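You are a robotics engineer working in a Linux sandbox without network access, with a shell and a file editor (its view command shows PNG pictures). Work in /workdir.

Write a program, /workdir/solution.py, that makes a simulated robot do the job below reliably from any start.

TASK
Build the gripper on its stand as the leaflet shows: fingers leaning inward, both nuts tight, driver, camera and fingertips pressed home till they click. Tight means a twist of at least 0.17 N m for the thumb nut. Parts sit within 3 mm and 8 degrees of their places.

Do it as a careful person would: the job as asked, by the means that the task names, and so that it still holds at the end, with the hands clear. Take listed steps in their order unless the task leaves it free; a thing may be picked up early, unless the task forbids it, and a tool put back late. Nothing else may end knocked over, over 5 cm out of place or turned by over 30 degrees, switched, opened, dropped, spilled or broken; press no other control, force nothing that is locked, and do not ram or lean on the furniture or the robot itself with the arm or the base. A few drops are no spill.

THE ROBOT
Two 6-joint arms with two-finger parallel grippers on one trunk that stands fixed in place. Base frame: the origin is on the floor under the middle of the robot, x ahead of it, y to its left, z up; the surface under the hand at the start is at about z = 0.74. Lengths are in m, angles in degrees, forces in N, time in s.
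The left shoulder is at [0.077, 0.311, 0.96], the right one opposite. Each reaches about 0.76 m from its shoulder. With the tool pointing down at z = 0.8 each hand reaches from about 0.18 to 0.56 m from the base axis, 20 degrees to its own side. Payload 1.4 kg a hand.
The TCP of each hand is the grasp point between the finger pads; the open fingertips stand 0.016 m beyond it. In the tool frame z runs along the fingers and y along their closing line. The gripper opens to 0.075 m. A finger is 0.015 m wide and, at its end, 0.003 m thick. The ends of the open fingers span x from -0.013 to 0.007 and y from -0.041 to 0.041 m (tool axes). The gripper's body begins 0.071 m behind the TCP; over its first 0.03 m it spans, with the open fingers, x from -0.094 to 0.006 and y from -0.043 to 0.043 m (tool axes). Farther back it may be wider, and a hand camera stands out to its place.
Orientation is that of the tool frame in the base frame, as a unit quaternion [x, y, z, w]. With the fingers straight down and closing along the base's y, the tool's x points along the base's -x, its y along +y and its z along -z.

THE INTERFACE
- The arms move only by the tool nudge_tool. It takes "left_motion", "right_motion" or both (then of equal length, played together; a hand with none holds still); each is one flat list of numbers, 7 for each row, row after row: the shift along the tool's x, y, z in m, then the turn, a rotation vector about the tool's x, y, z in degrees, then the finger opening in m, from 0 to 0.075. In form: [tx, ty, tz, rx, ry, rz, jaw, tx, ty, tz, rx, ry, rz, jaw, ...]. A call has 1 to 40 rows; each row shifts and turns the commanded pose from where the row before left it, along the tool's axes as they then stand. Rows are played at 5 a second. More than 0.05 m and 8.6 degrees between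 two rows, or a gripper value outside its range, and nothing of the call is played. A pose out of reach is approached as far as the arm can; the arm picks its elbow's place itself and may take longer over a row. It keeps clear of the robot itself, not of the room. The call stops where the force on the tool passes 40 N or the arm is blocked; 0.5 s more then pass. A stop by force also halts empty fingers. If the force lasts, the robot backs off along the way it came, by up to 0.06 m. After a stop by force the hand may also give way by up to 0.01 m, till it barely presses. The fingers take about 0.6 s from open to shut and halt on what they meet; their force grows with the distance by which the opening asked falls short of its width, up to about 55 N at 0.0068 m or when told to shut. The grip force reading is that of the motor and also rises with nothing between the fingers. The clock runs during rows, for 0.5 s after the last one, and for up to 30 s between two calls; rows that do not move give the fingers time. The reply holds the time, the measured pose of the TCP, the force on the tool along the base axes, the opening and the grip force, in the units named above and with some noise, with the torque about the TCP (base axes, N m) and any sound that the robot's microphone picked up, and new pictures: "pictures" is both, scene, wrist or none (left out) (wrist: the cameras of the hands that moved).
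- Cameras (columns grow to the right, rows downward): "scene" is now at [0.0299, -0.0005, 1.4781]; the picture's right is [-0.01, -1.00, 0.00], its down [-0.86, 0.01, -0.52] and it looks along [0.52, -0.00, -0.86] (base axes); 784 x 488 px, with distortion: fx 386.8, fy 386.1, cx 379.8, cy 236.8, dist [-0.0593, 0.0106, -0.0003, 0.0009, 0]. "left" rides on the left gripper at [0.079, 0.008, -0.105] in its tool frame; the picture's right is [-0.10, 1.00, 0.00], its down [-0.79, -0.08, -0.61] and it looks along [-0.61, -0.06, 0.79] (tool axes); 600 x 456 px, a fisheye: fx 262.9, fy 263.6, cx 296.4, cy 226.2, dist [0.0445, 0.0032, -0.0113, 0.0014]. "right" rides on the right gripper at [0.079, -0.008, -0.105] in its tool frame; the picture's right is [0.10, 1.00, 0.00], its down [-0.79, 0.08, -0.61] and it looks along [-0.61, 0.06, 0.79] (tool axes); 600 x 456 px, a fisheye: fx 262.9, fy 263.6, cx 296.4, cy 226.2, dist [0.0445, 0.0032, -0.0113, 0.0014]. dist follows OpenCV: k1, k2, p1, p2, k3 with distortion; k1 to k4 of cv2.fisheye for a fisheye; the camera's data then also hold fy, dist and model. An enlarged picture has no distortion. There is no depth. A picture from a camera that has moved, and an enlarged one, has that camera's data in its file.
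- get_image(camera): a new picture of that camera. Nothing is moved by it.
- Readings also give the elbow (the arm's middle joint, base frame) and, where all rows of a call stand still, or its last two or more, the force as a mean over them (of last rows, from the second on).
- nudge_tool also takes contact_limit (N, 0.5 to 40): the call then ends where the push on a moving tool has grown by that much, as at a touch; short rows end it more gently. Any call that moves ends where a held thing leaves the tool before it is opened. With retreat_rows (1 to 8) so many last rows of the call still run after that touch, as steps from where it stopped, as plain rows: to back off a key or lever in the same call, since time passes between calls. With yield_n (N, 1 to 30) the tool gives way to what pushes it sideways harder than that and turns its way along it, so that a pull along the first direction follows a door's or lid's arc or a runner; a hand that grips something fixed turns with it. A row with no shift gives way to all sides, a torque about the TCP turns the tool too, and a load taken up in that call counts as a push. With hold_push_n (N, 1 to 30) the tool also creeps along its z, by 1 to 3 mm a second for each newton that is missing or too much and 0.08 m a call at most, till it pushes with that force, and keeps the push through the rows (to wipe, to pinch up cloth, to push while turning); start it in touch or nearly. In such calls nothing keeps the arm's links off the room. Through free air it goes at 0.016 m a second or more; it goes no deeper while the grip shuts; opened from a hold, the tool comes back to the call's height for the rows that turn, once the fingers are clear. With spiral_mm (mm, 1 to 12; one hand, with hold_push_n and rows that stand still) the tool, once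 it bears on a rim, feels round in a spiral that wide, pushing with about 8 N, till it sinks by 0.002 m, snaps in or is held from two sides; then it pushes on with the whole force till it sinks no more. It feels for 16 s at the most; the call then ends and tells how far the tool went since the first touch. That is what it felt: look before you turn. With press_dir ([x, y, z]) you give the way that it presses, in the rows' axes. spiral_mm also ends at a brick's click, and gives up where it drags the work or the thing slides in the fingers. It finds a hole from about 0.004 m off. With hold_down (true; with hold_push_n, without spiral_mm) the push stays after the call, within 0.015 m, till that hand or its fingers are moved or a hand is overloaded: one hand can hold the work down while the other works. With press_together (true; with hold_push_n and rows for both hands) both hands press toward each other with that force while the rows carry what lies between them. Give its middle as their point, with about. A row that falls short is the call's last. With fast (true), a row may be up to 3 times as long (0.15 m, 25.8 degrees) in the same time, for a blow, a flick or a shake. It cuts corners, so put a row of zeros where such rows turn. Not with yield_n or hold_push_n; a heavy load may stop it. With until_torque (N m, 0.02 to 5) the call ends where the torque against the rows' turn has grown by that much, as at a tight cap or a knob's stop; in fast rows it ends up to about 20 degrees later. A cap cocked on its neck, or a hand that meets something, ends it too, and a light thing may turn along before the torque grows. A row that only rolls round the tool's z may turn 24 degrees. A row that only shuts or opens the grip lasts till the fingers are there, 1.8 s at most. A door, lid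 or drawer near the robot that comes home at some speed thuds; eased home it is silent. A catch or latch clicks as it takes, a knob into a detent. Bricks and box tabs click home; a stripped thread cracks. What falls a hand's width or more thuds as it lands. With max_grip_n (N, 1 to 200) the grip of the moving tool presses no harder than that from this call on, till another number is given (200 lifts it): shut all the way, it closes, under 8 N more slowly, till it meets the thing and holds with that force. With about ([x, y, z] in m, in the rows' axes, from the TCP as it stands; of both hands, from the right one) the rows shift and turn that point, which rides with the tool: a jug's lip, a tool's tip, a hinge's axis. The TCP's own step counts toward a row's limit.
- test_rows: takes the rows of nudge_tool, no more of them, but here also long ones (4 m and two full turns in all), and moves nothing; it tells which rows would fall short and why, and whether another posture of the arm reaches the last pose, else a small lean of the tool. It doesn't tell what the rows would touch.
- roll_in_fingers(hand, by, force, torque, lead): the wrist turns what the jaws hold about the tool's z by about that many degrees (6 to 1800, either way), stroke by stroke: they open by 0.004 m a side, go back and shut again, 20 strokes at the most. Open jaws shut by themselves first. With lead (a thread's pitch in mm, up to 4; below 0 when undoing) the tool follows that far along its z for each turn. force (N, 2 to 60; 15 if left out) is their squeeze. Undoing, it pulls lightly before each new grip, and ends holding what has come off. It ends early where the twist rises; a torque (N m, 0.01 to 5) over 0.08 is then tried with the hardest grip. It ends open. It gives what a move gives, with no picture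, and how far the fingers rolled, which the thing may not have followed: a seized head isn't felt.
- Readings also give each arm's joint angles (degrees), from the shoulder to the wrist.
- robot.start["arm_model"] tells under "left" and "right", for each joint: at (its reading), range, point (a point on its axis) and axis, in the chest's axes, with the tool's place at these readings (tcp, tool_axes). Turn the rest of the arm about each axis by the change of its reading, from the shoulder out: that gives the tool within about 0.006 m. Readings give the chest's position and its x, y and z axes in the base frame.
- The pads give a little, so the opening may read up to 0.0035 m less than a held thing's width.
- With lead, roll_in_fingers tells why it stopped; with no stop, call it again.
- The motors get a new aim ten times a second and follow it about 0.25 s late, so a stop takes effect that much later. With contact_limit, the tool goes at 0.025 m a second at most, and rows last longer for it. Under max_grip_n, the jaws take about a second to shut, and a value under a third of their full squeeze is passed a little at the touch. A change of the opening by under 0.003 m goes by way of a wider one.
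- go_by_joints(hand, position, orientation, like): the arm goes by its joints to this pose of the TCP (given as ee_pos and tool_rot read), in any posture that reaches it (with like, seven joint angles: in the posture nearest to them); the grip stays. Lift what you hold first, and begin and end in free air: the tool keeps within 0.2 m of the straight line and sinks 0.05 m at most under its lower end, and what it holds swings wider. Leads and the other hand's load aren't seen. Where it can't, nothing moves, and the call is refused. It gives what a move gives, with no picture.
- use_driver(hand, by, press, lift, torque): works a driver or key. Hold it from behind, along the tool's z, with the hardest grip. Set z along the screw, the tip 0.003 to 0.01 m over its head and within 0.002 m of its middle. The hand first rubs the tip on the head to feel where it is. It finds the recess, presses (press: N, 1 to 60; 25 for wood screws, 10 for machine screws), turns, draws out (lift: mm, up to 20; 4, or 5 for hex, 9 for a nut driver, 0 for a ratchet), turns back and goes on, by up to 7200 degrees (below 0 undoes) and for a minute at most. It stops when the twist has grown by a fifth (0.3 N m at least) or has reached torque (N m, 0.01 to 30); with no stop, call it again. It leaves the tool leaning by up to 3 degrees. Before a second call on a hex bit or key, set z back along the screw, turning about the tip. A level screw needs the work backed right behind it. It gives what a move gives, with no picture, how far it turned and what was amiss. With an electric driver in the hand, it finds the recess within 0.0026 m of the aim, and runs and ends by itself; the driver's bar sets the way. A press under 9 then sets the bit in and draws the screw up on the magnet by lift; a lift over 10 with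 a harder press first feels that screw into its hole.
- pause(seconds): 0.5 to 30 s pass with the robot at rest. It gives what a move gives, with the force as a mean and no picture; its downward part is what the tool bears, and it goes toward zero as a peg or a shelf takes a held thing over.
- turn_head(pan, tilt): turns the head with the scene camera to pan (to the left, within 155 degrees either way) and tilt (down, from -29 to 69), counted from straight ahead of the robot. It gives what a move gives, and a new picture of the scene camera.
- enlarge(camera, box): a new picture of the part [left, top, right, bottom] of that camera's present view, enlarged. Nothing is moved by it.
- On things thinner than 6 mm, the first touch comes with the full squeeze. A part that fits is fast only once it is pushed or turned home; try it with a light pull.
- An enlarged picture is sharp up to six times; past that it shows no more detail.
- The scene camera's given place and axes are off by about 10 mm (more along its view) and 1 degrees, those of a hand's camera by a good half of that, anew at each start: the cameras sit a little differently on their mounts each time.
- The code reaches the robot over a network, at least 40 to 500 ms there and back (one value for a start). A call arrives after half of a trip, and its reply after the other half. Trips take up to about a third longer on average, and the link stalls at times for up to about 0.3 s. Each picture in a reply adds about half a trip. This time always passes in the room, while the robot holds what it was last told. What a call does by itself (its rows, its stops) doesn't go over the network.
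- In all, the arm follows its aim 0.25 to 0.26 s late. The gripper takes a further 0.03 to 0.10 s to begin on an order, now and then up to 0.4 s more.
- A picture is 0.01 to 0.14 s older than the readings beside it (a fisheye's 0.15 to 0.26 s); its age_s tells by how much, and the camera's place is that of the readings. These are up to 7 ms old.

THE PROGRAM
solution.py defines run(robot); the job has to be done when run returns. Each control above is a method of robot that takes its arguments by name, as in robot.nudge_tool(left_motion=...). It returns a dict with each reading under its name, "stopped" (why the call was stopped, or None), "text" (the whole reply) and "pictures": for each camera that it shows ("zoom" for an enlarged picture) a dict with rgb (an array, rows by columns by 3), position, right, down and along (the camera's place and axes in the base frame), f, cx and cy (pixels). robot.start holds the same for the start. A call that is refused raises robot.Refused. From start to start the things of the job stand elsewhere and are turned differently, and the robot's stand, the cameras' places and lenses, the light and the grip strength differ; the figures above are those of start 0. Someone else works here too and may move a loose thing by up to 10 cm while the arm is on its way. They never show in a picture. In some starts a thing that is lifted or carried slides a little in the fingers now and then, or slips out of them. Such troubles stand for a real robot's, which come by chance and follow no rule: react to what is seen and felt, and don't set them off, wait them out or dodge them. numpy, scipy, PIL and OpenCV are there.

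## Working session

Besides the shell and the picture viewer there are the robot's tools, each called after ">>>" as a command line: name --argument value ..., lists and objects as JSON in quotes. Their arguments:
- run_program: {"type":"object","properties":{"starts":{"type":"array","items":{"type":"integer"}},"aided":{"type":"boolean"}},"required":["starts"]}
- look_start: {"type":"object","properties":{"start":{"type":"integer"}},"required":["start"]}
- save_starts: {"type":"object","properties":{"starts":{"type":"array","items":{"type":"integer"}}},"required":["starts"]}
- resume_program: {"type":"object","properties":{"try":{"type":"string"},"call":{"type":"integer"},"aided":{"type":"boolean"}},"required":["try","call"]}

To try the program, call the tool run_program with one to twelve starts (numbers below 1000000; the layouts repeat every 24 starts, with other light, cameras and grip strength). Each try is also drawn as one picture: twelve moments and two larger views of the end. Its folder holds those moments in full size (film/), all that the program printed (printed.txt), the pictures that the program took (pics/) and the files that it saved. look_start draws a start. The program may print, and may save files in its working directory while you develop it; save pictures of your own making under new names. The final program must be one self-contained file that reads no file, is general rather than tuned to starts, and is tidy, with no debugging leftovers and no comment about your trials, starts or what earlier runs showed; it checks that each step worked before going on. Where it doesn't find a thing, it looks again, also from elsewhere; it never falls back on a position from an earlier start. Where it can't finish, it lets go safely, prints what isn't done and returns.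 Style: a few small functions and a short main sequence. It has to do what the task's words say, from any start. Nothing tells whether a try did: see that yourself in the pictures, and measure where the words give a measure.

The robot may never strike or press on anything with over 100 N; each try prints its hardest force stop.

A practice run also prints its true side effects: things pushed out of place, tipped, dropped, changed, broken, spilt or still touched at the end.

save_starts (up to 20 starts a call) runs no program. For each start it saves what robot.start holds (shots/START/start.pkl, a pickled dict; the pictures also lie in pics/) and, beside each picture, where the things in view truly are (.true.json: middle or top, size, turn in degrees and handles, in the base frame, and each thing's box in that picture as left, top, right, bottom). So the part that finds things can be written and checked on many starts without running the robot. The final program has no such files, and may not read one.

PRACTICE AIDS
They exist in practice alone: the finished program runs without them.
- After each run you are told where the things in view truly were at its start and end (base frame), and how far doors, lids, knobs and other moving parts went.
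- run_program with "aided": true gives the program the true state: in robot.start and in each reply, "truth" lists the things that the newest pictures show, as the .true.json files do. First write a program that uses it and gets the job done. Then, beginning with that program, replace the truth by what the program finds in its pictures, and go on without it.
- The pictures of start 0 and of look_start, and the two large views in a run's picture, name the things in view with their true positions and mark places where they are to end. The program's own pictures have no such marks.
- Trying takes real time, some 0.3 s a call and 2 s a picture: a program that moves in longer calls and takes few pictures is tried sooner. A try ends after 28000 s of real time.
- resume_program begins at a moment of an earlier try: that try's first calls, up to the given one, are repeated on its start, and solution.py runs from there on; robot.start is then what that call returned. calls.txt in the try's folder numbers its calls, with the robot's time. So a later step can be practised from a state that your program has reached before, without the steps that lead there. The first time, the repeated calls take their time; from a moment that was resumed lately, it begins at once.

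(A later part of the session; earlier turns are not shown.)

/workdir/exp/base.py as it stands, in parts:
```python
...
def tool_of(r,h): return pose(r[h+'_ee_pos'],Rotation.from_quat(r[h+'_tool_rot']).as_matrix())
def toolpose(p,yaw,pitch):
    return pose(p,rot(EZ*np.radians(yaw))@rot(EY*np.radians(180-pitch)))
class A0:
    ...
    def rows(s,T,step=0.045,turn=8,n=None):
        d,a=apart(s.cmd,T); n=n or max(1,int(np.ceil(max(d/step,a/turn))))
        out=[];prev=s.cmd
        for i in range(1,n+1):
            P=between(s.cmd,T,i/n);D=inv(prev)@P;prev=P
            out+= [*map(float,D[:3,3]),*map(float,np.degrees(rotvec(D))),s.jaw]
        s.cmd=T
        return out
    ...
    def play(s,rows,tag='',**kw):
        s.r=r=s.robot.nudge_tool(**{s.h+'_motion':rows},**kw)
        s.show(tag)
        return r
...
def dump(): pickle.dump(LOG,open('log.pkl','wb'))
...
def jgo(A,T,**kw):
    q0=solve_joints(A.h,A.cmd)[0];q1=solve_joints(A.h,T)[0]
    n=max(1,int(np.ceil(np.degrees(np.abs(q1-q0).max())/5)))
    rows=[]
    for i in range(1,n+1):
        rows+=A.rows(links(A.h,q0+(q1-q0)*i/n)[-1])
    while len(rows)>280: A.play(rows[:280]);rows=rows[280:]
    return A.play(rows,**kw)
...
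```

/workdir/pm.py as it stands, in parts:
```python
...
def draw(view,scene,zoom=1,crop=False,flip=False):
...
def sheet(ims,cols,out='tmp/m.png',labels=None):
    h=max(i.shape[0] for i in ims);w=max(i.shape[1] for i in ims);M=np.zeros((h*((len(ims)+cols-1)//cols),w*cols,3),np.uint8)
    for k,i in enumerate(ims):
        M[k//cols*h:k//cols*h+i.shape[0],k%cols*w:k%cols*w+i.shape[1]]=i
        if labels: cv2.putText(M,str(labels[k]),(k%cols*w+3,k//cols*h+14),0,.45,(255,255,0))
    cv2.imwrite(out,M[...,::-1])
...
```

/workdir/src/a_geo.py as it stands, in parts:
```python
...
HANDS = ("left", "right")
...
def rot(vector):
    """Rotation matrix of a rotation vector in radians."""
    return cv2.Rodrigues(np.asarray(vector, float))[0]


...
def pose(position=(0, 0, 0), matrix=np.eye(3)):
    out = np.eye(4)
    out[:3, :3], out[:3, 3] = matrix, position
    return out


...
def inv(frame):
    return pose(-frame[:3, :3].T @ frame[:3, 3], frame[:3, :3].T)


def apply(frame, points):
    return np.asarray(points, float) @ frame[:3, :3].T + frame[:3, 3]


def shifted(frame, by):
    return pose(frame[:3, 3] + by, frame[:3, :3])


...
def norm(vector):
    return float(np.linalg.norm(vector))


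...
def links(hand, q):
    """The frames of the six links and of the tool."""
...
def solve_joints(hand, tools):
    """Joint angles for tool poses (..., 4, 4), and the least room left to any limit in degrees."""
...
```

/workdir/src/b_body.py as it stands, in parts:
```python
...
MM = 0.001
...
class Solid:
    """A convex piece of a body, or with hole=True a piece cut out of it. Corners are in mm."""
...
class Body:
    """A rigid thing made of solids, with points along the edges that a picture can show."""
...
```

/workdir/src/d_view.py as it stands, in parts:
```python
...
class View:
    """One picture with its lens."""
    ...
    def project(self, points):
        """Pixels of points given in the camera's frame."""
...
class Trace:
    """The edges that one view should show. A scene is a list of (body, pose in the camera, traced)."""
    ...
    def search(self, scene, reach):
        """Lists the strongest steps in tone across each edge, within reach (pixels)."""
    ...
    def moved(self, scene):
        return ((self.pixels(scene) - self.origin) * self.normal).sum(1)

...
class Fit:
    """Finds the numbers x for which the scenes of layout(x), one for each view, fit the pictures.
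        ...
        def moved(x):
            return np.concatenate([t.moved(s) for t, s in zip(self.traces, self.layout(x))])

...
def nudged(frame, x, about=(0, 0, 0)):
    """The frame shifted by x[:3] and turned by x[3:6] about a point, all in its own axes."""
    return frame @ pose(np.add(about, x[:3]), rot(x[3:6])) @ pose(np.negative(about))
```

View /workdir/tmp/m.png

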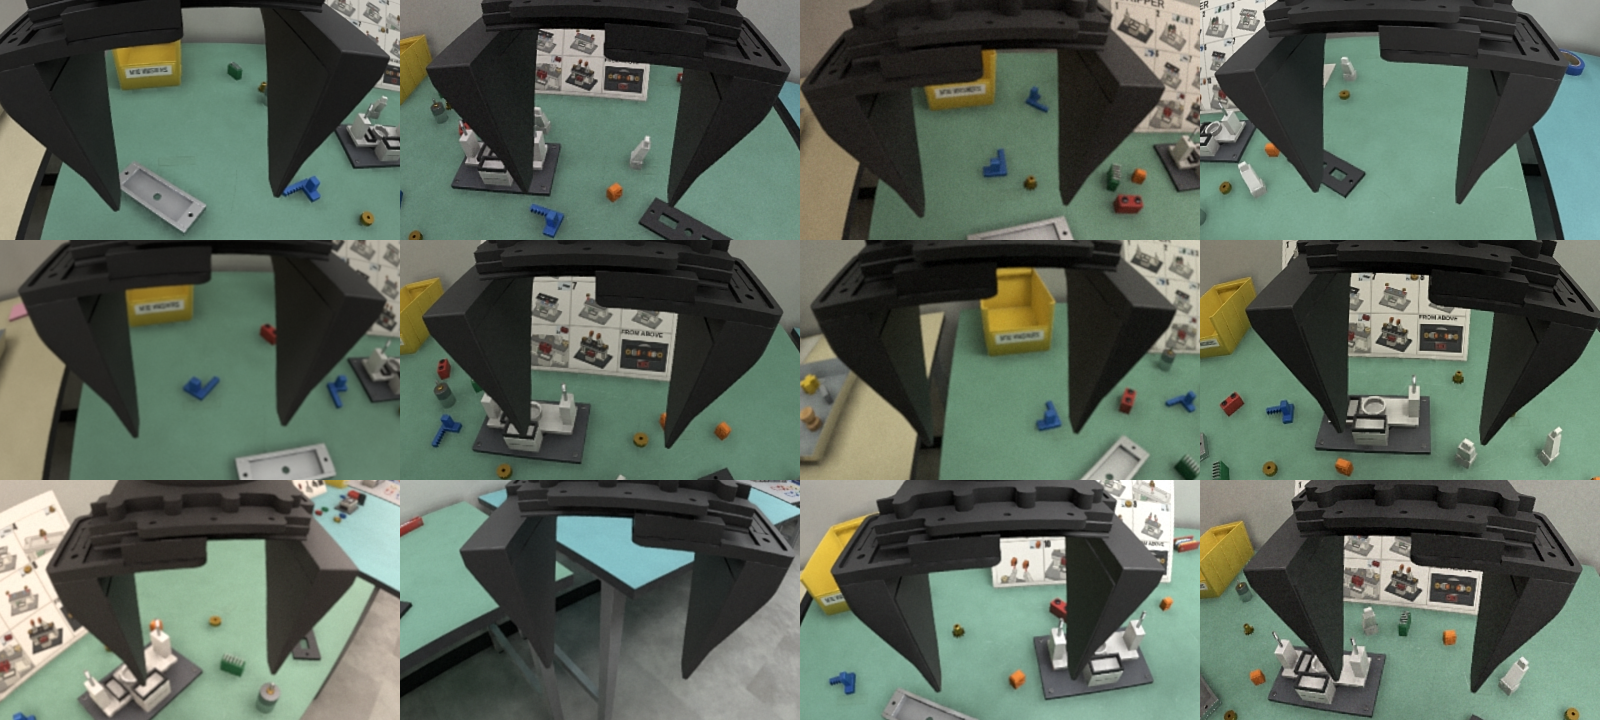

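```bash
cd /workdir && rm -f tmp/m.png && cat > jaw.py <<'EOF'
exec(open('pm.py').read())
import scipy.sparse as sp
G=pickle.load(open('tmp/G3.pkl','rb'))
XN={'left':pose([.079,.008,-.105],rot(np.array([-28.43,-31.39,91.75])*D)),'right':pose([.079,-.008,-.105],rot(np.array([-30.58,-27.70,81.06])*D))}
J=json.load(open('jaw.json')) if os.path.exists('jaw.json') else dict(z0=16,f0=5,b0=-5,t0=2.5,z1=-13,f1=6,b1=-21,t1=6.5,u1=5,z2=-56,f2=6,b2=-50,t2=20,u2=12,i2=1,z3=-68,t3=20.5,f3=6.3,b3=-65,i0=0,i1=0.2,i3=1.2,u0=2.3)
def fingers(J):
    out=[]
    for s in(1,-1):
        def sec(z,f,b,t,u,i): return np.array([(f,s*i,z),(f,s*t,z),(b,s*u,z),(b,s*i,z)])
        out.append([sec(J['z0'],J['f0'],J['b0'],J['t0'],J['u0'],J['i0']),sec(J['z1'],J['f1'],J['b1'],J['t1'],J['u1'],J['i1']),sec(J['z2'],J['f2'],J['b2'],J['t2'],J['u2'],J['i2']),sec(J['z3'],J['f3'],J['b3'],J['t3'],J['u2'],J['i3'])])
    return np.array(out)
def bodies(J): return [Body([Solid(np.vstack(f[k:k+2])) for k in range(3)],1.0) for f in fingers(J)]
def scene(F,T,w): return [(f,T@pose((0,s*w/2,0)),True) for f,s in zip(F,(1,-1))]
if os.path.exists('tmp/jawobs.pkl'): O=pickle.load(open('tmp/jawobs.pkl','rb'))
else:
    F=bodies(J);O=[]
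    for s in range(24):
        r=pickle.load(open(f'shots/{s}/start.pkl','rb'))
        for h in HANDS:
            v=View(r['pictures'][h]);v.tone=np.minimum(v.tone,100*np.log(130))
            lay=lambda x:[scene(F,inv(nudged(XN[h],x)),.075)]
            f=max((Fit([v],lay,[.005]*3+[.5*D]*3,12,25,start=[0,0,z,0,0,0]) for z in(-.008,0,.008)),key=lambda f:f.quality)
            print(s,h,f.x[:3]*1000,f.x[3:]/D,round(f.quality,2))
            O.append(dict(key=(s,h),pic=r['pictures'][h],X0=XN[h],x=f.x,w=.075,sig=[.004]*3+[.4*D]*3))
    x3=[o['x'] for o in O if o['key']==(3,'left')][0]
    for k,g in enumerate(G):
        if k%5<2: O.append(dict(key=(3,'left'),pic=g[2],X0=XN['left'],x=x3.copy(),w=g[4],sig=[.004]*3+[.4*D]*3))
        if k%5==4:
            tool=G[k//5*5][3]@inv(nudged(XN['left'],x3));X0=inv(tool)@g[3]
            f=Fit([View(g[2])],lambda x:[scene(F,inv(nudged(X0,x)),g[4])],[.002]*3+[.3*D]*3,12,35);print(k,f.x[:3]*1000,f.x[3:]/D,f.quality)
            O.append(dict(key=('o',k),pic=g[2],X0=X0,x=f.x,w=g[4],sig=[.002]*3+[.3*D]*3))
V=[View(o['pic']) for o in O]
def carry(P,A,B):
    "move surface points with the corners"
    z=A[:,0,2];out=[]
    for p in P/MM:
        k=int(np.clip((p[2]<z).sum()-1,0,2));t=(p[2]-z[k])/(z[k+1]-z[k]);a=A[k]*(1-t)+A[k+1]*t;b=B[k]*(1-t)+B[k+1]*t
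        w=1/(np.linalg.norm(a-p,axis=1)+1e-6);out.append(p+w@(b-a)/w.sum())
    return np.array(out)*MM
def carrymat(P,A):
    z=A[:,0,2];P=P/MM;k=np.clip((P[:,2:]<z).sum(1)-1,0,2);t=((P[:,2]-z[k])/(z[k+1]-z[k]))[:,None]
    a=A[k]*(1-t[...,None])+A[k+1]*t[...,None];d=np.linalg.norm(a-P[:,None],axis=2);w=1/(d+1e-6);w/=w.sum(1,keepdims=True)
    M=np.zeros((len(P),4,4));M[np.arange(len(P)),k]=w*(1-t);M[np.arange(len(P)),k+1]=w*t
    return M.reshape(-1,16),(d.min(1)<.05)|(P[:,2]>z[0]-.01)
keys=list(J)
for reach in map(float,sys.argv[1:]):
    F=bodies(J);C=fingers(J);dC=[(fingers({**J,k:J[k]+1e-3})-C) for k in keys];sig=[2.]*len(keys);col={};x0=[0]*len(keys)
    I=[];JJ=[];VV=[];PL=[];ST=[];n=0
    for o,v in zip(O,V):
        sc=lambda x:scene(F,inv(nudged(o['X0'],x)),o['w']);S=sc(o['x']);tr=Trace(v,S);tr.search(S,reach);N=len(tr.owner);rows=n+np.arange(N);n+=N
        if o['key'] not in col: col[o['key']]=len(sig);sig+=o['sig'];x0+=list(o['x'])
        def add(c,vals,m=slice(None)): I.append(rows[m]);JJ.append(np.full(len(vals),c));VV.append(vals)
        for k in range(6): add(col[o['key']]+k,tr.moved(sc(o['x']+np.eye(6)[k]*1e-6))*1e6)
        for idx,_,P,_ in tr.pieces:
            if not len(P): continue
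            m=tr.owner==idx;M,real=carrymat(P,C[idx]);tr.strength[np.flatnonzero(m)[~real|((P[:,0]<-.02)&(P[:,2]<-.045))]]=0
            for k in range(len(keys)): add(k,((v.project(apply(S[idx][1],P+M@dC[k][idx].reshape(16,3)*MM))-tr.origin[m])*tr.normal[m]).sum(1)*1e3,m)
        PL.append(tr.place);ST.append(tr.strength)
    sig=np.array(sig);x0=np.array(x0)/sig;A=sp.csr_matrix((np.concatenate(VV),(np.concatenate(I),np.concatenate(JJ))),shape=(n,len(sig)))@sp.diags(sig);PL=np.vstack(PL);ST=np.vstack(ST);x=np.zeros(len(sig))
    for it in range(8):
        off=PL-(A@x)[:,None];w=ST/(ST+4)*np.exp(-.5*np.minimum(off/(reach/2.5),30)**2);b=w.argmax(1);off=off[np.arange(n),b];w=w[np.arange(n),b]
        H=(A.T@sp.diags(w/reach**2)@A).toarray()+np.eye(len(sig));x+=np.linalg.solve(H,A.T@(w*off/reach**2)-x-x0)
    x*=sig
    for i,k in enumerate(keys): J[k]+=x[i]
    for o in O: o['x']=o['x']+x[col[o['key']]:][:6]
    print(reach,(abs(off)<.8).mean(),{k:round(v,1) for k,v in J.items()})
json.dump(J,open('jaw.json','w'));pickle.dump(O,open('tmp/jawobs.pkl','wb'))
XS=np.array([o['x'] for o in O[:48]])/([MM]*3+[D]*3);print(XS[::2].mean(0),XS[1::2].mean(0),XS.std(0),XS[6])
F=bodies(J)
sheet([draw(V[k],scene(F,inv(nudged(O[k]['X0'],O[k]['x'])),O[k]['w']),flip=True,crop=600) for k in(0,8,49,52,59,68)],3)
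EOF
rm -f jaw.json tmp/jawobs.pkl; time python jaw.py 10 8 6 5 4 3 2.5 2 | cut -c1-420
```

```text
Traceback (most recent call last):
  File "/workdir/jaw.py", line 22, in <module>
    f=max((Fit([v],lay,[.005]*3+[.5*D]*3,12,25,start=[0,0,z,0,0,0]) for z in(-.008,0,.008)),key=lambda f:f.quality)
  File "/workdir/jaw.py", line 22, in <genexpr>
    f=max((Fit([v],lay,[.005]*3+[.5*D]*3,12,25,start=[0,0,z,0,0,0]) for z in(-.008,0,.008)),key=lambda f:f.quality)
           ~~~^^^^^^^^^^^^^^^^^^^^^^^^^^^^^^^^^^^^^^^^^^^^^^^^^^^^^
  File "<string>", line 136, in __init__
  File "<string>", line 110, in best_shift
  File "<string>", line 110, in <genexpr>
cv2.error: OpenCV(4.12.0) /io/opencv/modules/imgproc/src/filter.simd.hpp:3096: error: (-213:The function/feature is not implemented) Unsupported combination of buffer format (=22), and destination format (=21) in function 'getLinearColumnFilter'


real	0m0.466s
user	0m0.581s
sys	0m0.070s
```

View /workdir/tmp/m.png

```text
The path /workdir/tmp/m.png does not exist. Please provide a valid path.
```

```bash
cd /workdir && sed -i 's/100\*np.log(130))/487.)/' jaw.py; time python jaw.py 10 8 6 5 4 3 2.5 2 | cut -c1-620 | sed 's/np.float64//g' | tail -32
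```

```text
17 left [ 0.48  7.54 -8.49] [ 0.99 -0.4   0.03] 0.37
17 right [-1.65  1.32 -0.22] [ 1.05 -0.21  0.59] 0.39
18 left [-5.44  0.79 -7.81] [ 1.03 -0.55 -0.48] 0.39
18 right [-3.2   5.88  7.07] [1.68 0.49 0.34] 0.45
19 left [-2.25  3.04 -8.09] [ 0.76  0.16 -0.31] 0.4
19 right [-1.14  7.05 -6.61] [1.02 0.76 0.22] 0.49
20 left [-2.16  5.22 -2.36] [ 2.05  0.23 -0.19] 0.48
20 right [2.38 2.58 1.48] [ 0.53 -0.12 -0.21] 0.35
21 left [ 1.77 10.98  6.37] [ 1.67  0.12 -0.3 ] 0.45
21 right [-1.45  4.15 -7.05] [ 0.08  0.   -0.05] 0.43
22 left [-8.66  5.54 -6.79] [0.31 0.45 0.22] 0.37
22 right [-4.31  5.76  1.45] [-0.28 -0.92  0.38] 0.43
23 left [-2.67 10.9  -7.15] [ 1.6 -0.4 -0.3] 0.54
23 right [ 3.58  6.23 -6.14] [-0.56  0.02 -0.62] 0.48
4 [ 1.2  -1.43 -0.71] [ 0.09  0.02 -0.21] 0.5111111111111111
9 [ 0.94 -1.52 -1.11] [ 0.16  0.05 -0.33] 0.5303514376996805
14 [ 0.11 -2.69 -0.59] [ 0.2   0.01 -0.33] 0.5151515151515151
19 [ 0.58 -0.1   0.02] [ 0.1  -0.01  0.21] 0.34363411619283063
24 [ 1.07  0.74 -0.03] [-0.04 -0.08 -0.03] 0.36439499304589706
29 [ 1.38 -0.71  1.4 ] [-0.13  0.16  0.08] 0.43891402714932126
34 [1.43 3.25 0.86] [ 0.28  0.13 -0.58] 0.3718905472636816
39 [0.82 1.46 0.07] [ 0.06  0.11 -0.35] 0.37888198757763975
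44 [ 0.24 -4.27  0.25] [0.88 0.09 0.11] 0.44642857142857145
10.0 0.3375390824223341 {'z0': (14.2), 'f0': (5.1), 'b0': (-3.9), 't0': (2.5), 'z1': (-14.0), 'f1': (7.1), 'b1': (-24.5), 't1': (6.0), 'u1': (4.4), 'z2': (-55.0), 'f2': (9.4), 'b2': (-53.5), 't2': (20.0), 'u2': (14.1), 'i2': (1.1), 'z3': (-67.9), 't3': (21.6), 'f3': (8.6), 'b3': (-65.0), 'i0': (0.1), 'i1': (-0.3), 'i3': (1.8), 'u0': (2.6)}
8.0 0.4106510697244882 {'z0': (13.3), 'f0': (5.5), 'b0': (-4.4), 't0': (2.7), 'z1': (-14.9), 'f1': (7.3), 'b1': (-26.6), 't1': (6.2), 'u1': (4.2), 'z2': (-55.1), 'f2': (9.4), 'b2': (-56.2), 't2': (20.7), 'u2': (14.8), 'i2': (1.5), 'z3': (-68.0), 't3': (20.6), 'f3': (9.9), 'b3': (-65.0), 'i0': (-0.2), 'i1': (-0.0), 'i3': (3.0), 'u0': (2.9)}
6.0 0.46255263796106444 {'z0': (12.8), 'f0': (5.7), 'b0': (-4.7), 't0': (2.8), 'z1': (-15.2), 'f1': (7.1), 'b1': (-27.5), 't1': (6.4), 'u1': (3.9), 'z2': (-55.1), 'f2': (9.0), 'b2': (-57.9), 't2': (21.1), 'u2': (14.9), 'i2': (1.7), 'z3': (-68.0), 't3': (20.3), 'f3': (10.3), 'b3': (-65.0), 'i0': (-0.2), 'i1': (0.1), 'i3': (3.3), 'u0': (3.3)}
5.0 0.4875921755640924 {'z0': (12.7), 'f0': (5.5), 'b0': (-4.8), 't0': (2.9), 'z1': (-15.1), 'f1': (6.9), 'b1': (-27.8), 't1': (6.6), 'u1': (3.5), 'z2': (-55.0), 'f2': (8.8), 'b2': (-58.4), 't2': (21.2), 'u2': (14.8), 'i2': (1.7), 'z3': (-67.9), 't3': (19.9), 'f3': (10.7), 'b3': (-65.0), 'i0': (-0.2), 'i1': (0.2), 'i3': (3.3), 'u0': (3.8)}
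4.0 0.49248814469763735 {'z0': (12.8), 'f0': (5.4), 'b0': (-4.9), 't0': (2.9), 'z1': (-14.6), 'f1': (6.4), 'b1': (-28.1), 't1': (6.9), 'u1': (3.2), 'z2': (-55.0), 'f2': (8.7), 'b2': (-59.1), 't2': (21.3), 'u2': (14.7), 'i2': (1.8), 'z3': (-67.9), 't3': (19.8), 'f3': (10.9), 'b3': (-65.0), 'i0': (-0.2), 'i1': (0.5), 'i3': (3.2), 'u0': (4.7)}
3.0 0.5127093678983251 {'z0': (12.6), 'f0': (5.4), 'b0': (-5.2), 't0': (2.9), 'z1': (-14.2), 'f1': (6.1), 'b1': (-28.4), 't1': (7.1), 'u1': (3.0), 'z2': (-54.7), 'f2': (8.5), 'b2': (-59.3), 't2': (21.3), 'u2': (14.9), 'i2': (1.8), 'z3': (-67.8), 't3': (19.6), 'f3': (11.3), 'b3': (-65.0), 'i0': (-0.2), 'i1': (0.6), 'i3': (2.9), 'u0': (5.6)}
2.5 0.5222845615583434 {'z0': (12.5), 'f0': (5.5), 'b0': (-5.3), 't0': (2.9), 'z1': (-14.1), 'f1': (5.9), 'b1': (-28.7), 't1': (7.2), 'u1': (2.5), 'z2': (-54.5), 'f2': (8.3), 'b2': (-59.2), 't2': (21.4), 'u2': (15.2), 'i2': (1.9), 'z3': (-67.7), 't3': (19.3), 'f3': (11.6), 'b3': (-65.0), 'i0': (-0.2), 'i1': (0.7), 'i3': (2.7), 'u0': (6.6)}
2.0 0.5305957128614157 {'z0': (12.4), 'f0': (5.5), 'b0': (-5.4), 't0': (2.8), 'z1': (-14.0), 'f1': (5.8), 'b1': (-29.0), 't1': (7.3), 'u1': (2.1), 'z2': (-54.3), 'f2': (8.2), 'b2': (-59.1), 't2': (21.4), 'u2': (15.5), 'i2': (1.9), 'z3': (-67.6), 't3': (19.2), 'f3': (11.8), 'b3': (-65.0), 'i0': (-0.2), 'i1': (0.7), 'i3': (2.5), 'u0': (7.6)}
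[-0.77  1.7  -2.27 -0.07  0.05 -0.03] [-0.78  1.23 -1.01  0.01 -0.1   0.05] [3.34 3.23 6.17 0.27 0.28 0.28] [-0.35  1.26  2.75 -0.39 -0.07 -0.05]
real	0m20.857s
user	0m19.615s
sys	0m1.225s
```

View /workdir/tmp/m.png

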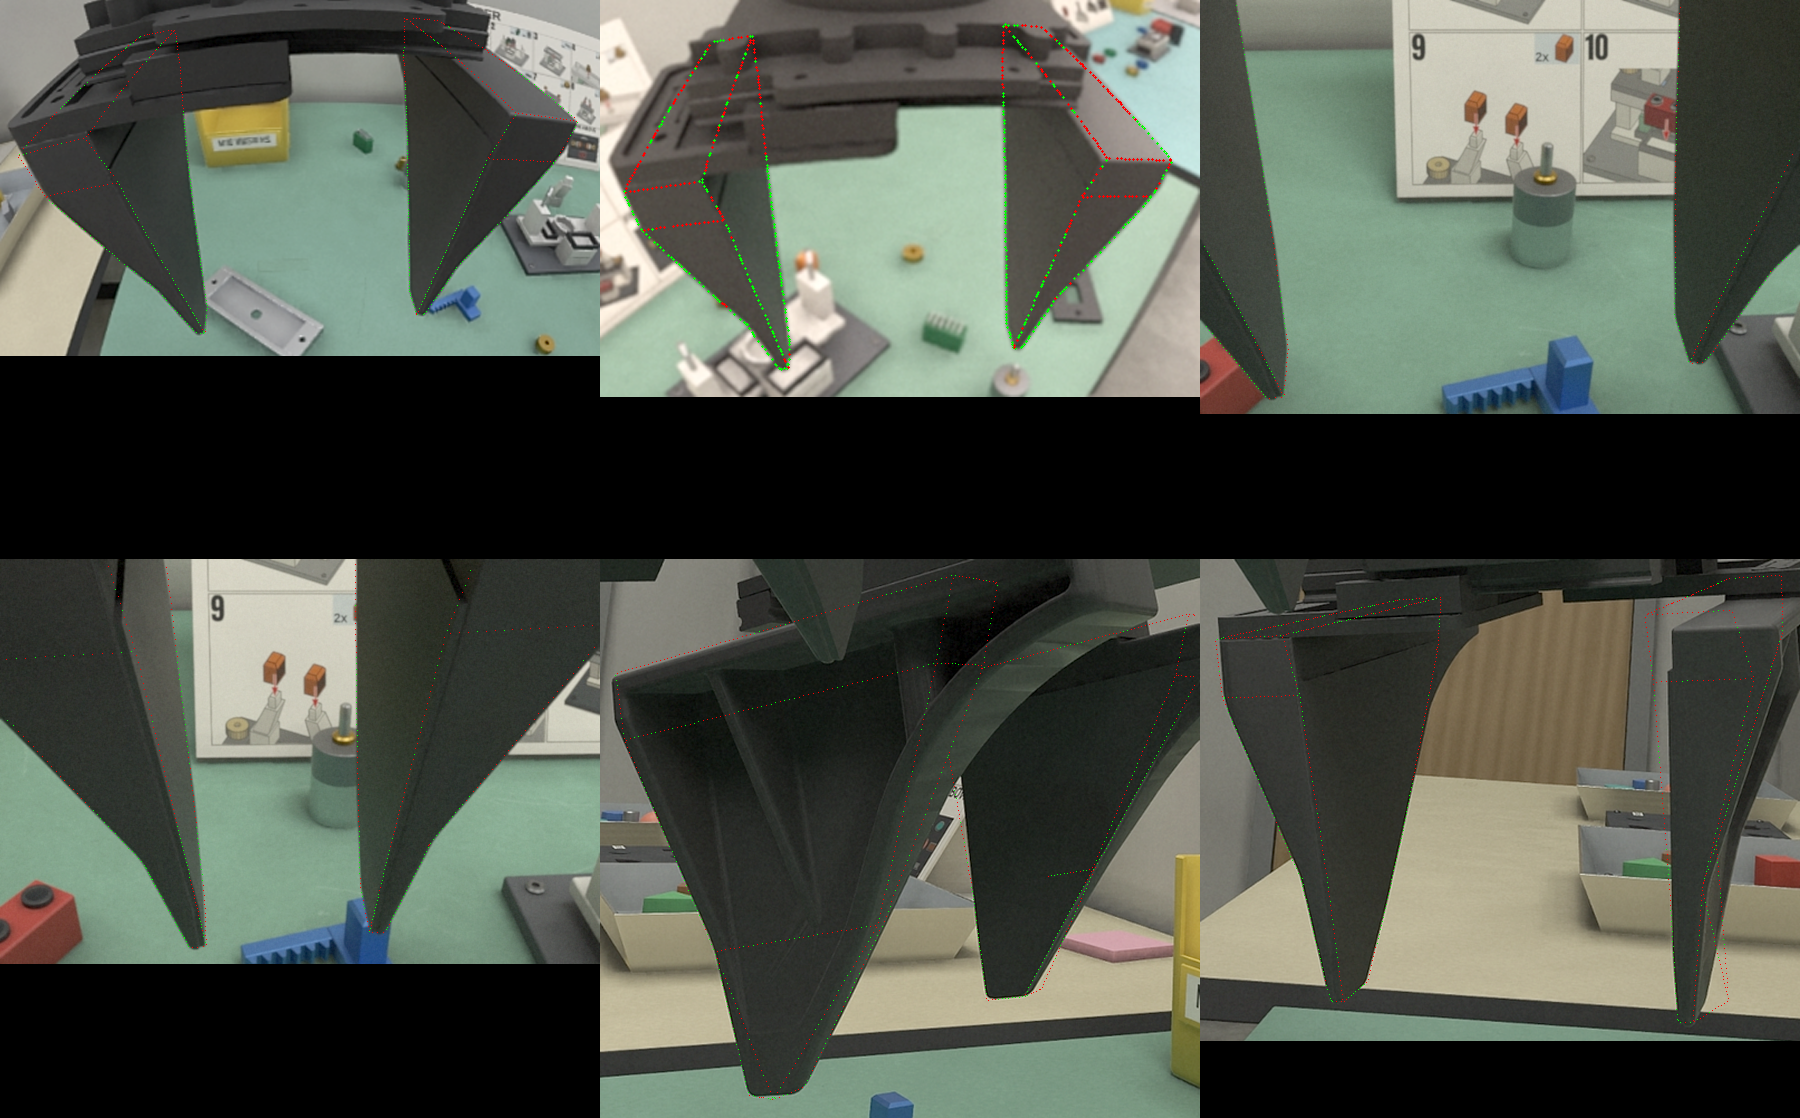

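```bash
cd /workdir && cat > exp/e4.py <<'EOF'
def run(robot):
    h='right';A=A0(robot,h);A.jaw=0.03
    A.show=lambda tag:None
    for T in (toolpose([.46,-.08,.89],10,20),toolpose([.36,-.2,.88],-50,0)):
        jgo(A,T);print('q',np.degrees(solve_joints(h,T)[0]))
        for up,step,wait in((.015,.003,3),(.015,.0075,3),(.03,.005,0),(.006,.002,3)):
            c=np.zeros(3);print('up',up,'step',step)
            for k in range(7):
                rows=A.rows(shifted(T,c+[0,0,up+.004]),n=2)+(A.rows(A.cmd,n=wait) if wait else [])+A.rows(shifted(T,c),step=step)+A.rows(A.cmd,n=3)
                r=A.play(rows);M=tool_of(r,h);e=M[:3,3]-T[:3,3]
                print('  ',e*1000,'dq',np.degrees(solve_joints(h,M)[0]-solve_joints(h,A.cmd)[0]),r[h+'_ft_force'],r['time'])
                if k in(1,4): c-=e
        q0=solve_joints(h,T)[0]
        for j in range(6):
            print('joint',j)
            A.play(A.rows(T,n=5));out=[]
            for d in list(np.arange(0,1.7,.2))+list(np.arange(1.4,-1.7,-.2)):
                q=q0.copy();q[j]+=np.radians(d)*(.4 if j==0 else 1)
                r=A.play(A.rows(links(h,q)[-1],n=1)+A.rows(A.cmd,n=3));m=np.degrees(solve_joints(h,tool_of(r,h))[0]-q0);out.append((np.degrees(q-q0)[j],m[j]))
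            print(np.array(out).T)
    print(r)
EOF
cat src/a_geo.py exp/base.py exp/e4.py > solution.py
```

```text
(no output)
```

>>> run_program --starts '[7,3]' --aided true

```text
start 7: the program ran to its end; ended at 657 s after 370 calls; force stops 0; side effects: none; picture: runs/008_start7/film.png
truly, at the start (base frame, m): gear motor middle [0.553, -0.027, 0.772], turned -155.0 degrees; guide channel middle [0.283, 0.405, 0.748], turned -65.0 degrees; pinion middle [0.584, 0.165, 0.751], turned 81.0 degrees; slotted cover middle [0.378, -0.437, 0.744], turned -50.0 degrees; toothed slider middle [0.253, 0.031, 0.757], turned 73.0 degrees; gripper finger middle [0.282, -0.217, 0.774], turned 76.0 degrees; toothed slider middle [0.417, 0.349, 0.757], turned -159.0 degrees; gripper finger middle [0.334, -0.256, 0.774], turned 144.0 degrees; motor driver middle [0.321, 0.155, 0.756], turned -131.0 degrees; thumb nut middle [0.322, 0.023, 0.747], turned -102.0 degrees; rubber fingertip middle [0.236, -0.097, 0.753], turned 76.0 degrees; thumb nut middle [0.415, 0.09, 0.747], turned -67.0 degrees; rubber fingertip middle [0.298, -0.076, 0.753], turned 180.0 degrees; palm camera middle [0.39, 0.142, 0.754], turned -144.0 degrees
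truly, at the end (base frame, m): gear motor middle [0.553, -0.027, 0.772], turned -155.0 degrees; guide channel middle [0.283, 0.405, 0.748], turned -65.0 degrees; pinion middle [0.584, 0.165, 0.751], turned 81.0 degrees; slotted cover middle [0.378, -0.437, 0.744], turned -50.0 degrees; toothed slider middle [0.253, 0.031, 0.757], turned 73.0 degrees; gripper finger middle [0.282, -0.217, 0.774], turned 76.0 degrees; toothed slider middle [0.417, 0.349, 0.757], turned -159.0 degrees; gripper finger middle [0.334, -0.256, 0.774], turned 144.0 degrees; motor driver middle [0.321, 0.155, 0.756], turned -131.0 degrees; thumb nut middle [0.322, 0.023, 0.747], turned -102.0 degrees; rubber fingertip middle [0.236, -0.097, 0.753], turned 76.0 degrees; thumb nut middle [0.415, 0.09, 0.747], turned -67.0 degrees; rubber fingertip middle [0.298, -0.076, 0.753], turned 180.0 degrees; palm camera middle [0.39, 0.142, 0.754], turned -144.0 degrees; leaflet middle [0.715, -0.179, 0.873], turned -85.0 degrees

start 3: the program ran to its end; ended at 771 s after 370 calls; force stops 0; side effects: none; picture: runs/008_start3/film.png
truly, at the start (base frame, m): gear motor middle [0.606, 0.063, 0.772], turned -32.0 degrees; guide channel middle [0.358, 0.288, 0.748], turned 128.0 degrees; pinion middle [0.588, -0.254, 0.751], turned 10.0 degrees; slotted cover middle [0.314, -0.319, 0.744], turned 70.0 degrees; toothed slider middle [0.483, 0.087, 0.757], turned -76.0 degrees; gripper finger middle [0.412, -0.392, 0.774], turned -149.0 degrees; toothed slider middle [0.49, 0.368, 0.757], turned -171.0 degrees; gripper finger middle [0.404, -0.247, 0.774], turned -37.0 degrees; motor driver middle [0.343, 0.151, 0.756], turned -64.0 degrees; thumb nut middle [0.369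, 0.063, 0.747], turned -174.0 degrees; rubber fingertip middle [0.382, -0.063, 0.753], turned 163.0 degrees; thumb nut middle [0.504, -0.343, 0.747], turned 64.0 degrees; rubber fingertip middle [0.347, -0.468, 0.753], turned 94.0 degrees; palm camera middle [0.501, 0.207, 0.754], turned 147.0 degrees
truly, at the end (base frame, m): gear motor middle [0.606, 0.063, 0.772], turned -32.0 degrees; guide channel middle [0.358, 0.288, 0.748], turned 128.0 degrees; pinion middle [0.588, -0.254, 0.751], turned 10.0 degrees; slotted cover middle [0.314, -0.319, 0.744], turned 70.0 degrees; toothed slider middle [0.483, 0.087, 0.757], turned -76.0 degrees; gripper finger middle [0.412, -0.392, 0.774], turned -149.0 degrees; toothed slider middle [0.49, 0.368, 0.757], turned -171.0 degrees; gripper finger middle [0.404, -0.247, 0.774], turned -37.0 degrees; motor driver middle [0.343, 0.151, 0.756], turned -64.0 degrees; thumb nut middle [0.369, 0.063, 0.747], turned -174.0 degrees; rubber fingertip middle [0.382, -0.063, 0.753], turned 163.0 degrees; thumb nut middle [0.504, -0.343, 0.747], turned 64.0 degrees; rubber fingertip middle [0.347, -0.468, 0.753], turned 94.0 degrees; palm camera middle [0.501, 0.207, 0.754], turned 147.0 degrees; leaflet middle [0.75, -0.072, 0.873], turned -92.0 degrees
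```

```bash
cd /workdir; ls runs; cut -c1-200 runs/008_start7/out.txt
```

```text
003_start0
004_start0
005_start0
006_start7
007_start3
008_start3
008_start7
q [ 29.46  34.58 -10.29  46.78  -6.54  18.37]
up 0.015 step 0.003
   [-1.3  0.7  1.7] dq [-0.08 -0.03 -0.39  0.69  0.54  0.47] [-0.7, -0.9, 2.1] 5.7
   [-1.3  1.6  1.6] dq [ 0.02  0.08 -0.55  0.74  0.52  0.46] [0.0, -0.2, 3.2] 9.4
   [ 0.1 -0.1 -0.8] dq [ 0.    0.12 -0.43  0.58  0.53  0.45] [-1.9, -0.7, 1.7] 13.1
   [ 0.5  0.2 -0.2] dq [ 0.05  0.26 -0.79  0.86  0.41  0.48] [0.1, 0.4, 2.2] 16.8
   [ 0.9 -0.5 -0.6] dq [-0.05  0.27 -0.73  0.77  0.44  0.38] [-1.2, -0.4, 2.5] 20.5
   [ 0.5 -0.3 -1.2] dq [-0.12  0.39 -0.64  0.55  0.46  0.32] [-0.8, -0.1, 3.1] 24.2
   [ 0.7 -0.1 -1.4] dq [-0.11  0.46 -0.71  0.55  0.46  0.32] [-1.3, 0.0, 3.1] 27.9
up 0.015 step 0.0075
   [ 0.   0.7 -0.7] dq [-0.17  0.44 -0.61  0.52  0.67  0.06] [0.4, 0.4, 2.8] 30.8
   [-1.5  0.6 -3.5] dq [-0.05  0.29  0.27 -0.15  0.52  0.17] [3.5, 2.8, -0.3] 33.7
   [0.4 0.  2.7] dq [-0.1   0.11 -0.04  0.19  0.58  0.23] [-2.2, -0.5, 1.0] 36.6
   [2.3 0.5 1.9] dq [-0.13  0.39 -0.27 -0.07  0.48  0.29] [0.1, 0.0, 3.1] 39.5
   [1.  0.7 1.6] dq [-0.04  0.26 -0.01 -0.09  0.52  0.28] [1.0, 0.2, 2.8] 42.4
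   [-0.2 -0.1 -0.7] dq [-0.02  0.12  0.39 -0.47  0.46  0.27] [0.7, 0.1, 1.5] 45.3
   [ 1.   0.5 -0.6] dq [-0.03  0.43 -0.13 -0.26  0.46  0.26] [-0.7, 0.1, 2.7] 48.2
up 0.03 step 0.005
   [-0.9  0.9 -2.6] dq [-0.04  0.05  0.5  -0.52  0.49  0.14] [-0.7, -0.9, 2.1] 51.3
   [-0.9  0.8 -2.5] dq [-0.05  0.04  0.51 -0.51  0.49  0.13] [-1.1, 0.3, 2.2] 54.4
   [-0.2  0.7  0.6] dq [ 0.04  0.05  0.35 -0.35  0.46  0.22] [-1.1, -0.3, 2.2] 57.5
   [ 0.1 -0.3 -0.7] dq [-0.09  0.05  0.65 -0.67  0.48  0.2 ] [-0.1, 0.0, 2.4] 60.6
   [ 0.1  0.  -1.2] dq [-0.06  0.1   0.68 -0.74  0.47  0.24] [0.0, -0.3, 2.1] 63.7
   [-1.1 -0.4  0.6] dq [-0.03 -0.2   1.02 -0.78  0.46  0.26] [-0.3, -0.5, 2.6] 66.8
   [-1.6  0.1 -0.6] dq [ 0.06 -0.18  1.27 -1.05  0.45  0.23] [0.2, -0.6, 2.3] 69.9
up 0.006 step 0.002
   [-2.3 -0.2 -4.5] dq [-0.07 -0.27  1.46 -1.16  0.5   0.11] [-0.3, 0.5, 3.2] 73.3
   [-1.   0.7 -4.7] dq [-0.01  0.16  0.82 -0.9   0.39  0.04] [-1.1, -1.0, 2.1] 76.9
   [-1.3  0.4 -1.5] dq [ 0.08  0.2   1.05 -0.94  0.46  0.16] [0.6, 1.6, 0.9] 80.3
   [-0.9  0.7 -1.3] dq [ 0.11  0.21  1.01 -1.01  0.4   0.18] [1.0, 1.1, 2.8] 83.9
   [-1.8  0.5 -1.9] dq [ 0.12  0.13  1.26 -1.07  0.44  0.2 ] [1.6, 1.1, 1.8] 87.3
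   [ 0.4 -0.4  0.3] dq [ 0.06  0.03  1.36 -1.18  0.38  0.36] [-0.9, -0.8, 0.4] 90.8
   [ 0.3 -0.7  0.1] dq [ 0.04 -0.01  1.48 -1.25  0.39  0.33] [0.8, 0.9, 2.5] 94.3
joint 0
[[ 0.    0.08  0.16  0.24  0.32  0.4   0.48  0.56  0.64  0.56  0.48  0.4   0.32  0.24  0.16  0.08  0.   -0.08 -0.16 -0.24 -0.32 -0.4  -0.48 -0.56 -0.64]
 [ 0.09  0.17  0.19  0.19  0.3   0.41  0.46  0.5   0.57  0.57  0.53  0.46  0.35  0.24  0.22  0.2   0.11  0.14  0.09 -0.2  -0.31 -0.39 -0.44 -0.5  -0.57]]
joint 1
[[ 0.    0.2   0.4   0.6   0.8   1.    1.2   1.4   1.6   1.4   1.2   1.    0.8   0.6   0.4   0.2   0.   -0.2  -0.4  -0.6  -0.8  -1.   -1.2  -1.4  -1.6 ]
 [ 0.15  0.28  0.3   0.5   0.52  1.06  1.01  1.56  1.64  1.56  1.73  1.59  1.59  1.26  1.26  0.96  0.82  0.75  0.38  0.13 -0.1  -0.22 -0.29 -0.45 -1.08]]
joint 2
[[ 0.    0.2   0.4   0.6   0.8   1.    1.2   1.4   1.6   1.4   1.2   1.    0.8   0.6   0.4   0.2   0.   -0.2  -0.4  -0.6  -0.8  -1.   -1.2  -1.4  -1.6 ]
 [ 1.79  1.48  1.7   2.4   2.32  2.42  2.73  2.89  3.07  3.01  2.77  2.45  2.19  2.15  1.81  1.64  1.04  1.47  1.42  0.83  0.19  0.72  0.47  0.16  0.19]]
joint 3
[[ 0.    0.2   0.4   0.6   0.8   1.    1.2   1.4   1.6   1.4   1.2   1.    0.8   0.6   0.4   0.2   0.   -0.2  -0.4  -0.6  -0.8  -1.   -1.2  -1.4  -1.6 ]
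 [-1.81 -1.85 -1.79 -1.68 -1.75 -1.27 -1.19 -0.79 -0.77 -0.74 -0.48 -0.54 -0.49 -0.79 -0.98 -1.27 -1.16 -1.13 -1.4  -2.24 -2.43 -2.34 -2.57 -2.56 -2.57]]
joint 4
[[ 0.    0.2   0.4   0.6   0.8   1.    1.2   1.4   1.6   1.4   1.2   1.    0.8   0.6   0.4   0.2   0.   -0.2  -0.4  -0.6  -0.8  -1.   -1.2  -1.4  -1.6 ]
 [ 0.12  0.09  0.27  0.25  0.25  0.53  0.44  0.42  1.13  0.95  0.96  0.99  0.88  0.88  0.9   0.46  0.47  0.44  0.05 -0.38 -0.42 -0.31 -0.59 -0.88 -1.44]]
joint 5
[[ 0.    0.2   0.4   0.6   0.8   1.    1.2   1.4   1.6   1.4   1.2   1.    0.8   0.6   0.4   0.2   0.   -0.2  -0.4  -0.6  -0.8  -1.   -1.2  -1.4  -1.6 ]
 [ 0.01  0.07  0.19  0.19  0.25  0.26  0.81  0.77  1.38  1.26  1.26  1.25  1.23  1.22  1.16  0.78  0.77  0.4   0.41  0.08 -0.05 -0.43 -0.43 -0.84 -0.85]]
q [11.42 17.59 17.4  55.01 -0.   61.42]
up 0.015 step 0.003
   [-2.5 -0.9 -6.2] dq [ 0.26  0.01  1.41 -1.43 -0.57 -0.31] [-0.8, -0.1, 2.3] 334.2
   [-1.8 -0.8 -5.5] dq [ 0.24  0.08  1.14 -1.23 -0.57 -0.22] [0.1, -0.8, 2.6] 337.9
   [ 0.4 -0.8 -1.4] dq [ 0.09  0.21  1.3  -1.52 -0.57 -0.36] [-0.1, -0.3, 2.1] 341.6
   [-0.3 -0.9  0.1] dq [ 0.1  -0.05  1.28 -1.24 -0.57 -0.36] [-0.2, 0.2, 2.4] 345.3
   [-0.4 -0.7 -0.7] dq [ 0.14  0.    1.41 -1.42 -0.57 -0.32] [-0.3, 0.3, 1.9] 349.0
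   [-0.4  0.2  0.8] dq [ 0.19 -0.13  1.39 -1.26 -0.57 -0.27] [-0.6, -0.8, 2.9] 352.7
   [ 0.4 -0.1  0.1] dq [ 0.11  0.07  1.3  -1.37 -0.57 -0.35] [-0.9, 0.2, 2.5] 356.4
up 0.015 step 0.0075
   [-1.  -1.4 -5.2] dq [ 0.06  0.12  1.03 -1.22 -0.48 -0.25] [0.2, 0.1, 1.8] 359.2
   [-2.4 -1.9 -5.3] dq [ 0.02 -0.17  1.44 -1.34 -0.48 -0.28] [-2.2, -0.2, 2.6] 362.1
   [0.1 0.  0. ] dq [ 0.07 -0.1   1.33 -1.23 -0.57 -0.38] [0.2, -1.0, 2.4] 365.0
   [0.2 0.3 0.2] dq [ 0.12 -0.09  1.26 -1.18 -0.57 -0.34] [-1.2, -0.9, 1.9] 367.9
   [0.1 0.2 0.8] dq [ 0.06 -0.21  1.29 -1.15 -0.48 -0.4 ] [-0.4, -0.7, 2.6] 370.8
   [ 0.5  0.4 -0.2] dq [ 0.16 -0.02  1.08 -1.06 -0.57 -0.3 ] [-1.3, -0.2, 1.9] 373.7
   [ 1.2 -0.3 -0.4] dq [-0.03  0.17  0.89 -0.97 -0.51 -0.33] [0.1, -0.6, 2.2] 376.6
up 0.03 step 0.005
   [-1.9 -1.  -5.4] dq [ 0.16 -0.03  1.27 -1.32 -0.48 -0.15] [-0.6, 0.1, 1.8] 379.7
   [-1.8 -1.9 -5.9] dq [-0.04  0.07  1.29 -1.34 -0.41 -0.24] [-3.0, -0.6, 1.9] 382.8
   [0.9 0.4 0.3] dq [ 0.01  0.24  0.97 -1.19 -0.41 -0.44] [-0.6, -0.5, 2.4] 385.8
   [0.2 0.  0.1] dq [-0.   -0.    1.33 -1.4  -0.48 -0.31] [-0.4, -0.2, 2.2] 388.9
   [ 0.4 -0.2 -0.2] dq [-0.05  0.05  1.32 -1.45 -0.48 -0.35] [-0.7, -0.5, 3.4] 392.0
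   [-0.3  0.4 -0.9] dq [ 0.    0.17  1.4  -1.56 -0.41 -0.35] [0.2, 0.5, 2.0] 395.1
   [-1.1  1.  -0.2] dq [ 0.14 -0.    1.47 -1.44 -0.41 -0.32] [0.3, 0.0, 1.9] 398.2
up 0.006 step 0.002
   [-1.4 -1.1 -6.8] dq [ 0.07  0.24  1.28 -1.5  -0.41 -0.02] [-0.5, -0.1, 1.7] 401.7
   [-1.7 -1.4 -6.9] dq [ 0.03  0.18  1.39 -1.54 -0.41 -0.06] [-0.9, 0.4, 2.9] 405.2
   [-0.6  0.1 -0.1] dq [ 0.09  0.06  1.56 -1.59 -0.41 -0.22] [-0.3, -0.8, 2.1] 408.7
   [0.6 0.  0.2] dq [ 0.02  0.25  1.22 -1.45 -0.41 -0.18] [-0.4, 0.2, 2.2] 412.2
   [-0.5  0.1 -0.6] dq [ 0.08  0.12  1.6  -1.69 -0.41 -0.22] [-1.1, 0.3, 2.1] 415.7
   [-0.1  0.2 -0.4] dq [ 0.16  0.19  1.59 -1.69 -0.5  -0.14] [0.3, 0.6, 1.0] 419.2
   [ 0.1  0.3 -0.2] dq [ 0.13  0.16  1.59 -1.73 -0.41 -0.18] [-0.3, -0.4, 2.8] 422.6
joint 0
[[ 0.    0.08  0.16  0.24  0.32  0.4   0.48  0.56  0.64  0.56  0.48  0.4   0.32  0.24  0.16  0.08  0.   -0.08 -0.16 -0.24 -0.32 -0.4  -0.48 -0.56 -0.64]
 [ 0.13  0.18  0.18  0.15  0.21  0.24  0.25  0.37  0.59  0.6   0.45  0.44  0.37  0.28  0.26  0.1   0.06  0.05 -0.2  -0.36 -0.31 -0.35 -0.56 -0.56 -0.47]]
joint 1
[[ 0.    0.2   0.4   0.6   0.8   1.    1.2   1.4   1.6   1.4   1.2   1.    0.8   0.6   0.4   0.2   0.   -0.2  -0.4  -0.6  -0.8  -1.   -1.2  -1.4  -1.6 ]
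 [ 0.53  0.57  0.66  1.05  1.12  1.47  1.48  1.77  1.71  1.75  1.76  1.72  1.71  1.3   1.26  1.04  1.02  0.72  0.5   0.34  0.11 -0.32 -0.32 -0.65 -1.04]]
joint 2
[[ 0.    0.2   0.4   0.6   0.8   1.    1.2   1.4   1.6   1.4   1.2   1.    0.8   0.6   0.4   0.2   0.   -0.2  -0.4  -0.6  -0.8  -1.   -1.2  -1.4  -1.6 ]
 [ 1.95  2.18  2.24  2.34  2.84  2.79  3.05  3.1   3.6   3.55  2.83  2.81  2.49  2.43  2.03  2.07  1.35  1.4   1.26  1.2   1.08  1.04  0.78  0.66  0.13]]
joint 3
[[ 0.    0.2   0.4   0.6   0.8   1.    1.2   1.4   1.6   1.4   1.2   1.    0.8   0.6   0.4   0.2   0.   -0.2  -0.4  -0.6  -0.8  -1.   -1.2  -1.4  -1.6 ]
 [-2.31 -2.1  -2.24 -2.19 -2.05 -1.89 -1.49 -1.43 -1.43 -1.43 -1.36 -1.41 -1.31 -1.35 -1.64 -1.66 -1.74 -1.85 -2.96 -2.93 -2.95 -2.97 -3.65 -3.66 -3.74]]
joint 4
[[ 0.    0.2   0.4   0.6   0.8   1.    1.2   1.4   1.6   1.4   1.2   1.    0.8   0.6   0.4   0.2   0.   -0.2  -0.4  -0.6  -0.8  -1.   -1.2  -1.4  -1.6 ]
 [-0.27 -0.27 -0.11 -0.11  0.37  0.37  0.37  0.46  0.94  0.94  0.87  0.94  0.85  0.78  0.78  0.69  0.12  0.05  0.05 -0.36 -0.36 -0.84 -0.87 -0.87 -1.42]]
joint 5
[[ 0.    0.2   0.4   0.6   0.8   1.    1.2   1.4   1.6   1.4   1.2   1.    0.8   0.6   0.4   0.2   0.   -0.2  -0.4  -0.6  -0.8  -1.   -1.2  -1.4  -1.6 ]
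 [-0.    0.02  0.02  0.06  0.47  0.48  0.66  1.14  1.11  1.11  1.11  1.08  1.1   1.05  1.    1.    0.52  0.55  0.12  0.12 -0.38 -0.38 -0.35 -0.83 -0.83]]
{'stopped': None, 'text': "time: 656.7\nleft_ee_pos: [0.2736, 0.4404, 1.0008]\nleft_tool_rot: [-0.006, 1.0, 0.003, -0.002]\nleft_ft_force: [-0.8, -0.5, 0.9]\nleft_mean force: [0.2, 0.29, -0.06]\nleft_
```

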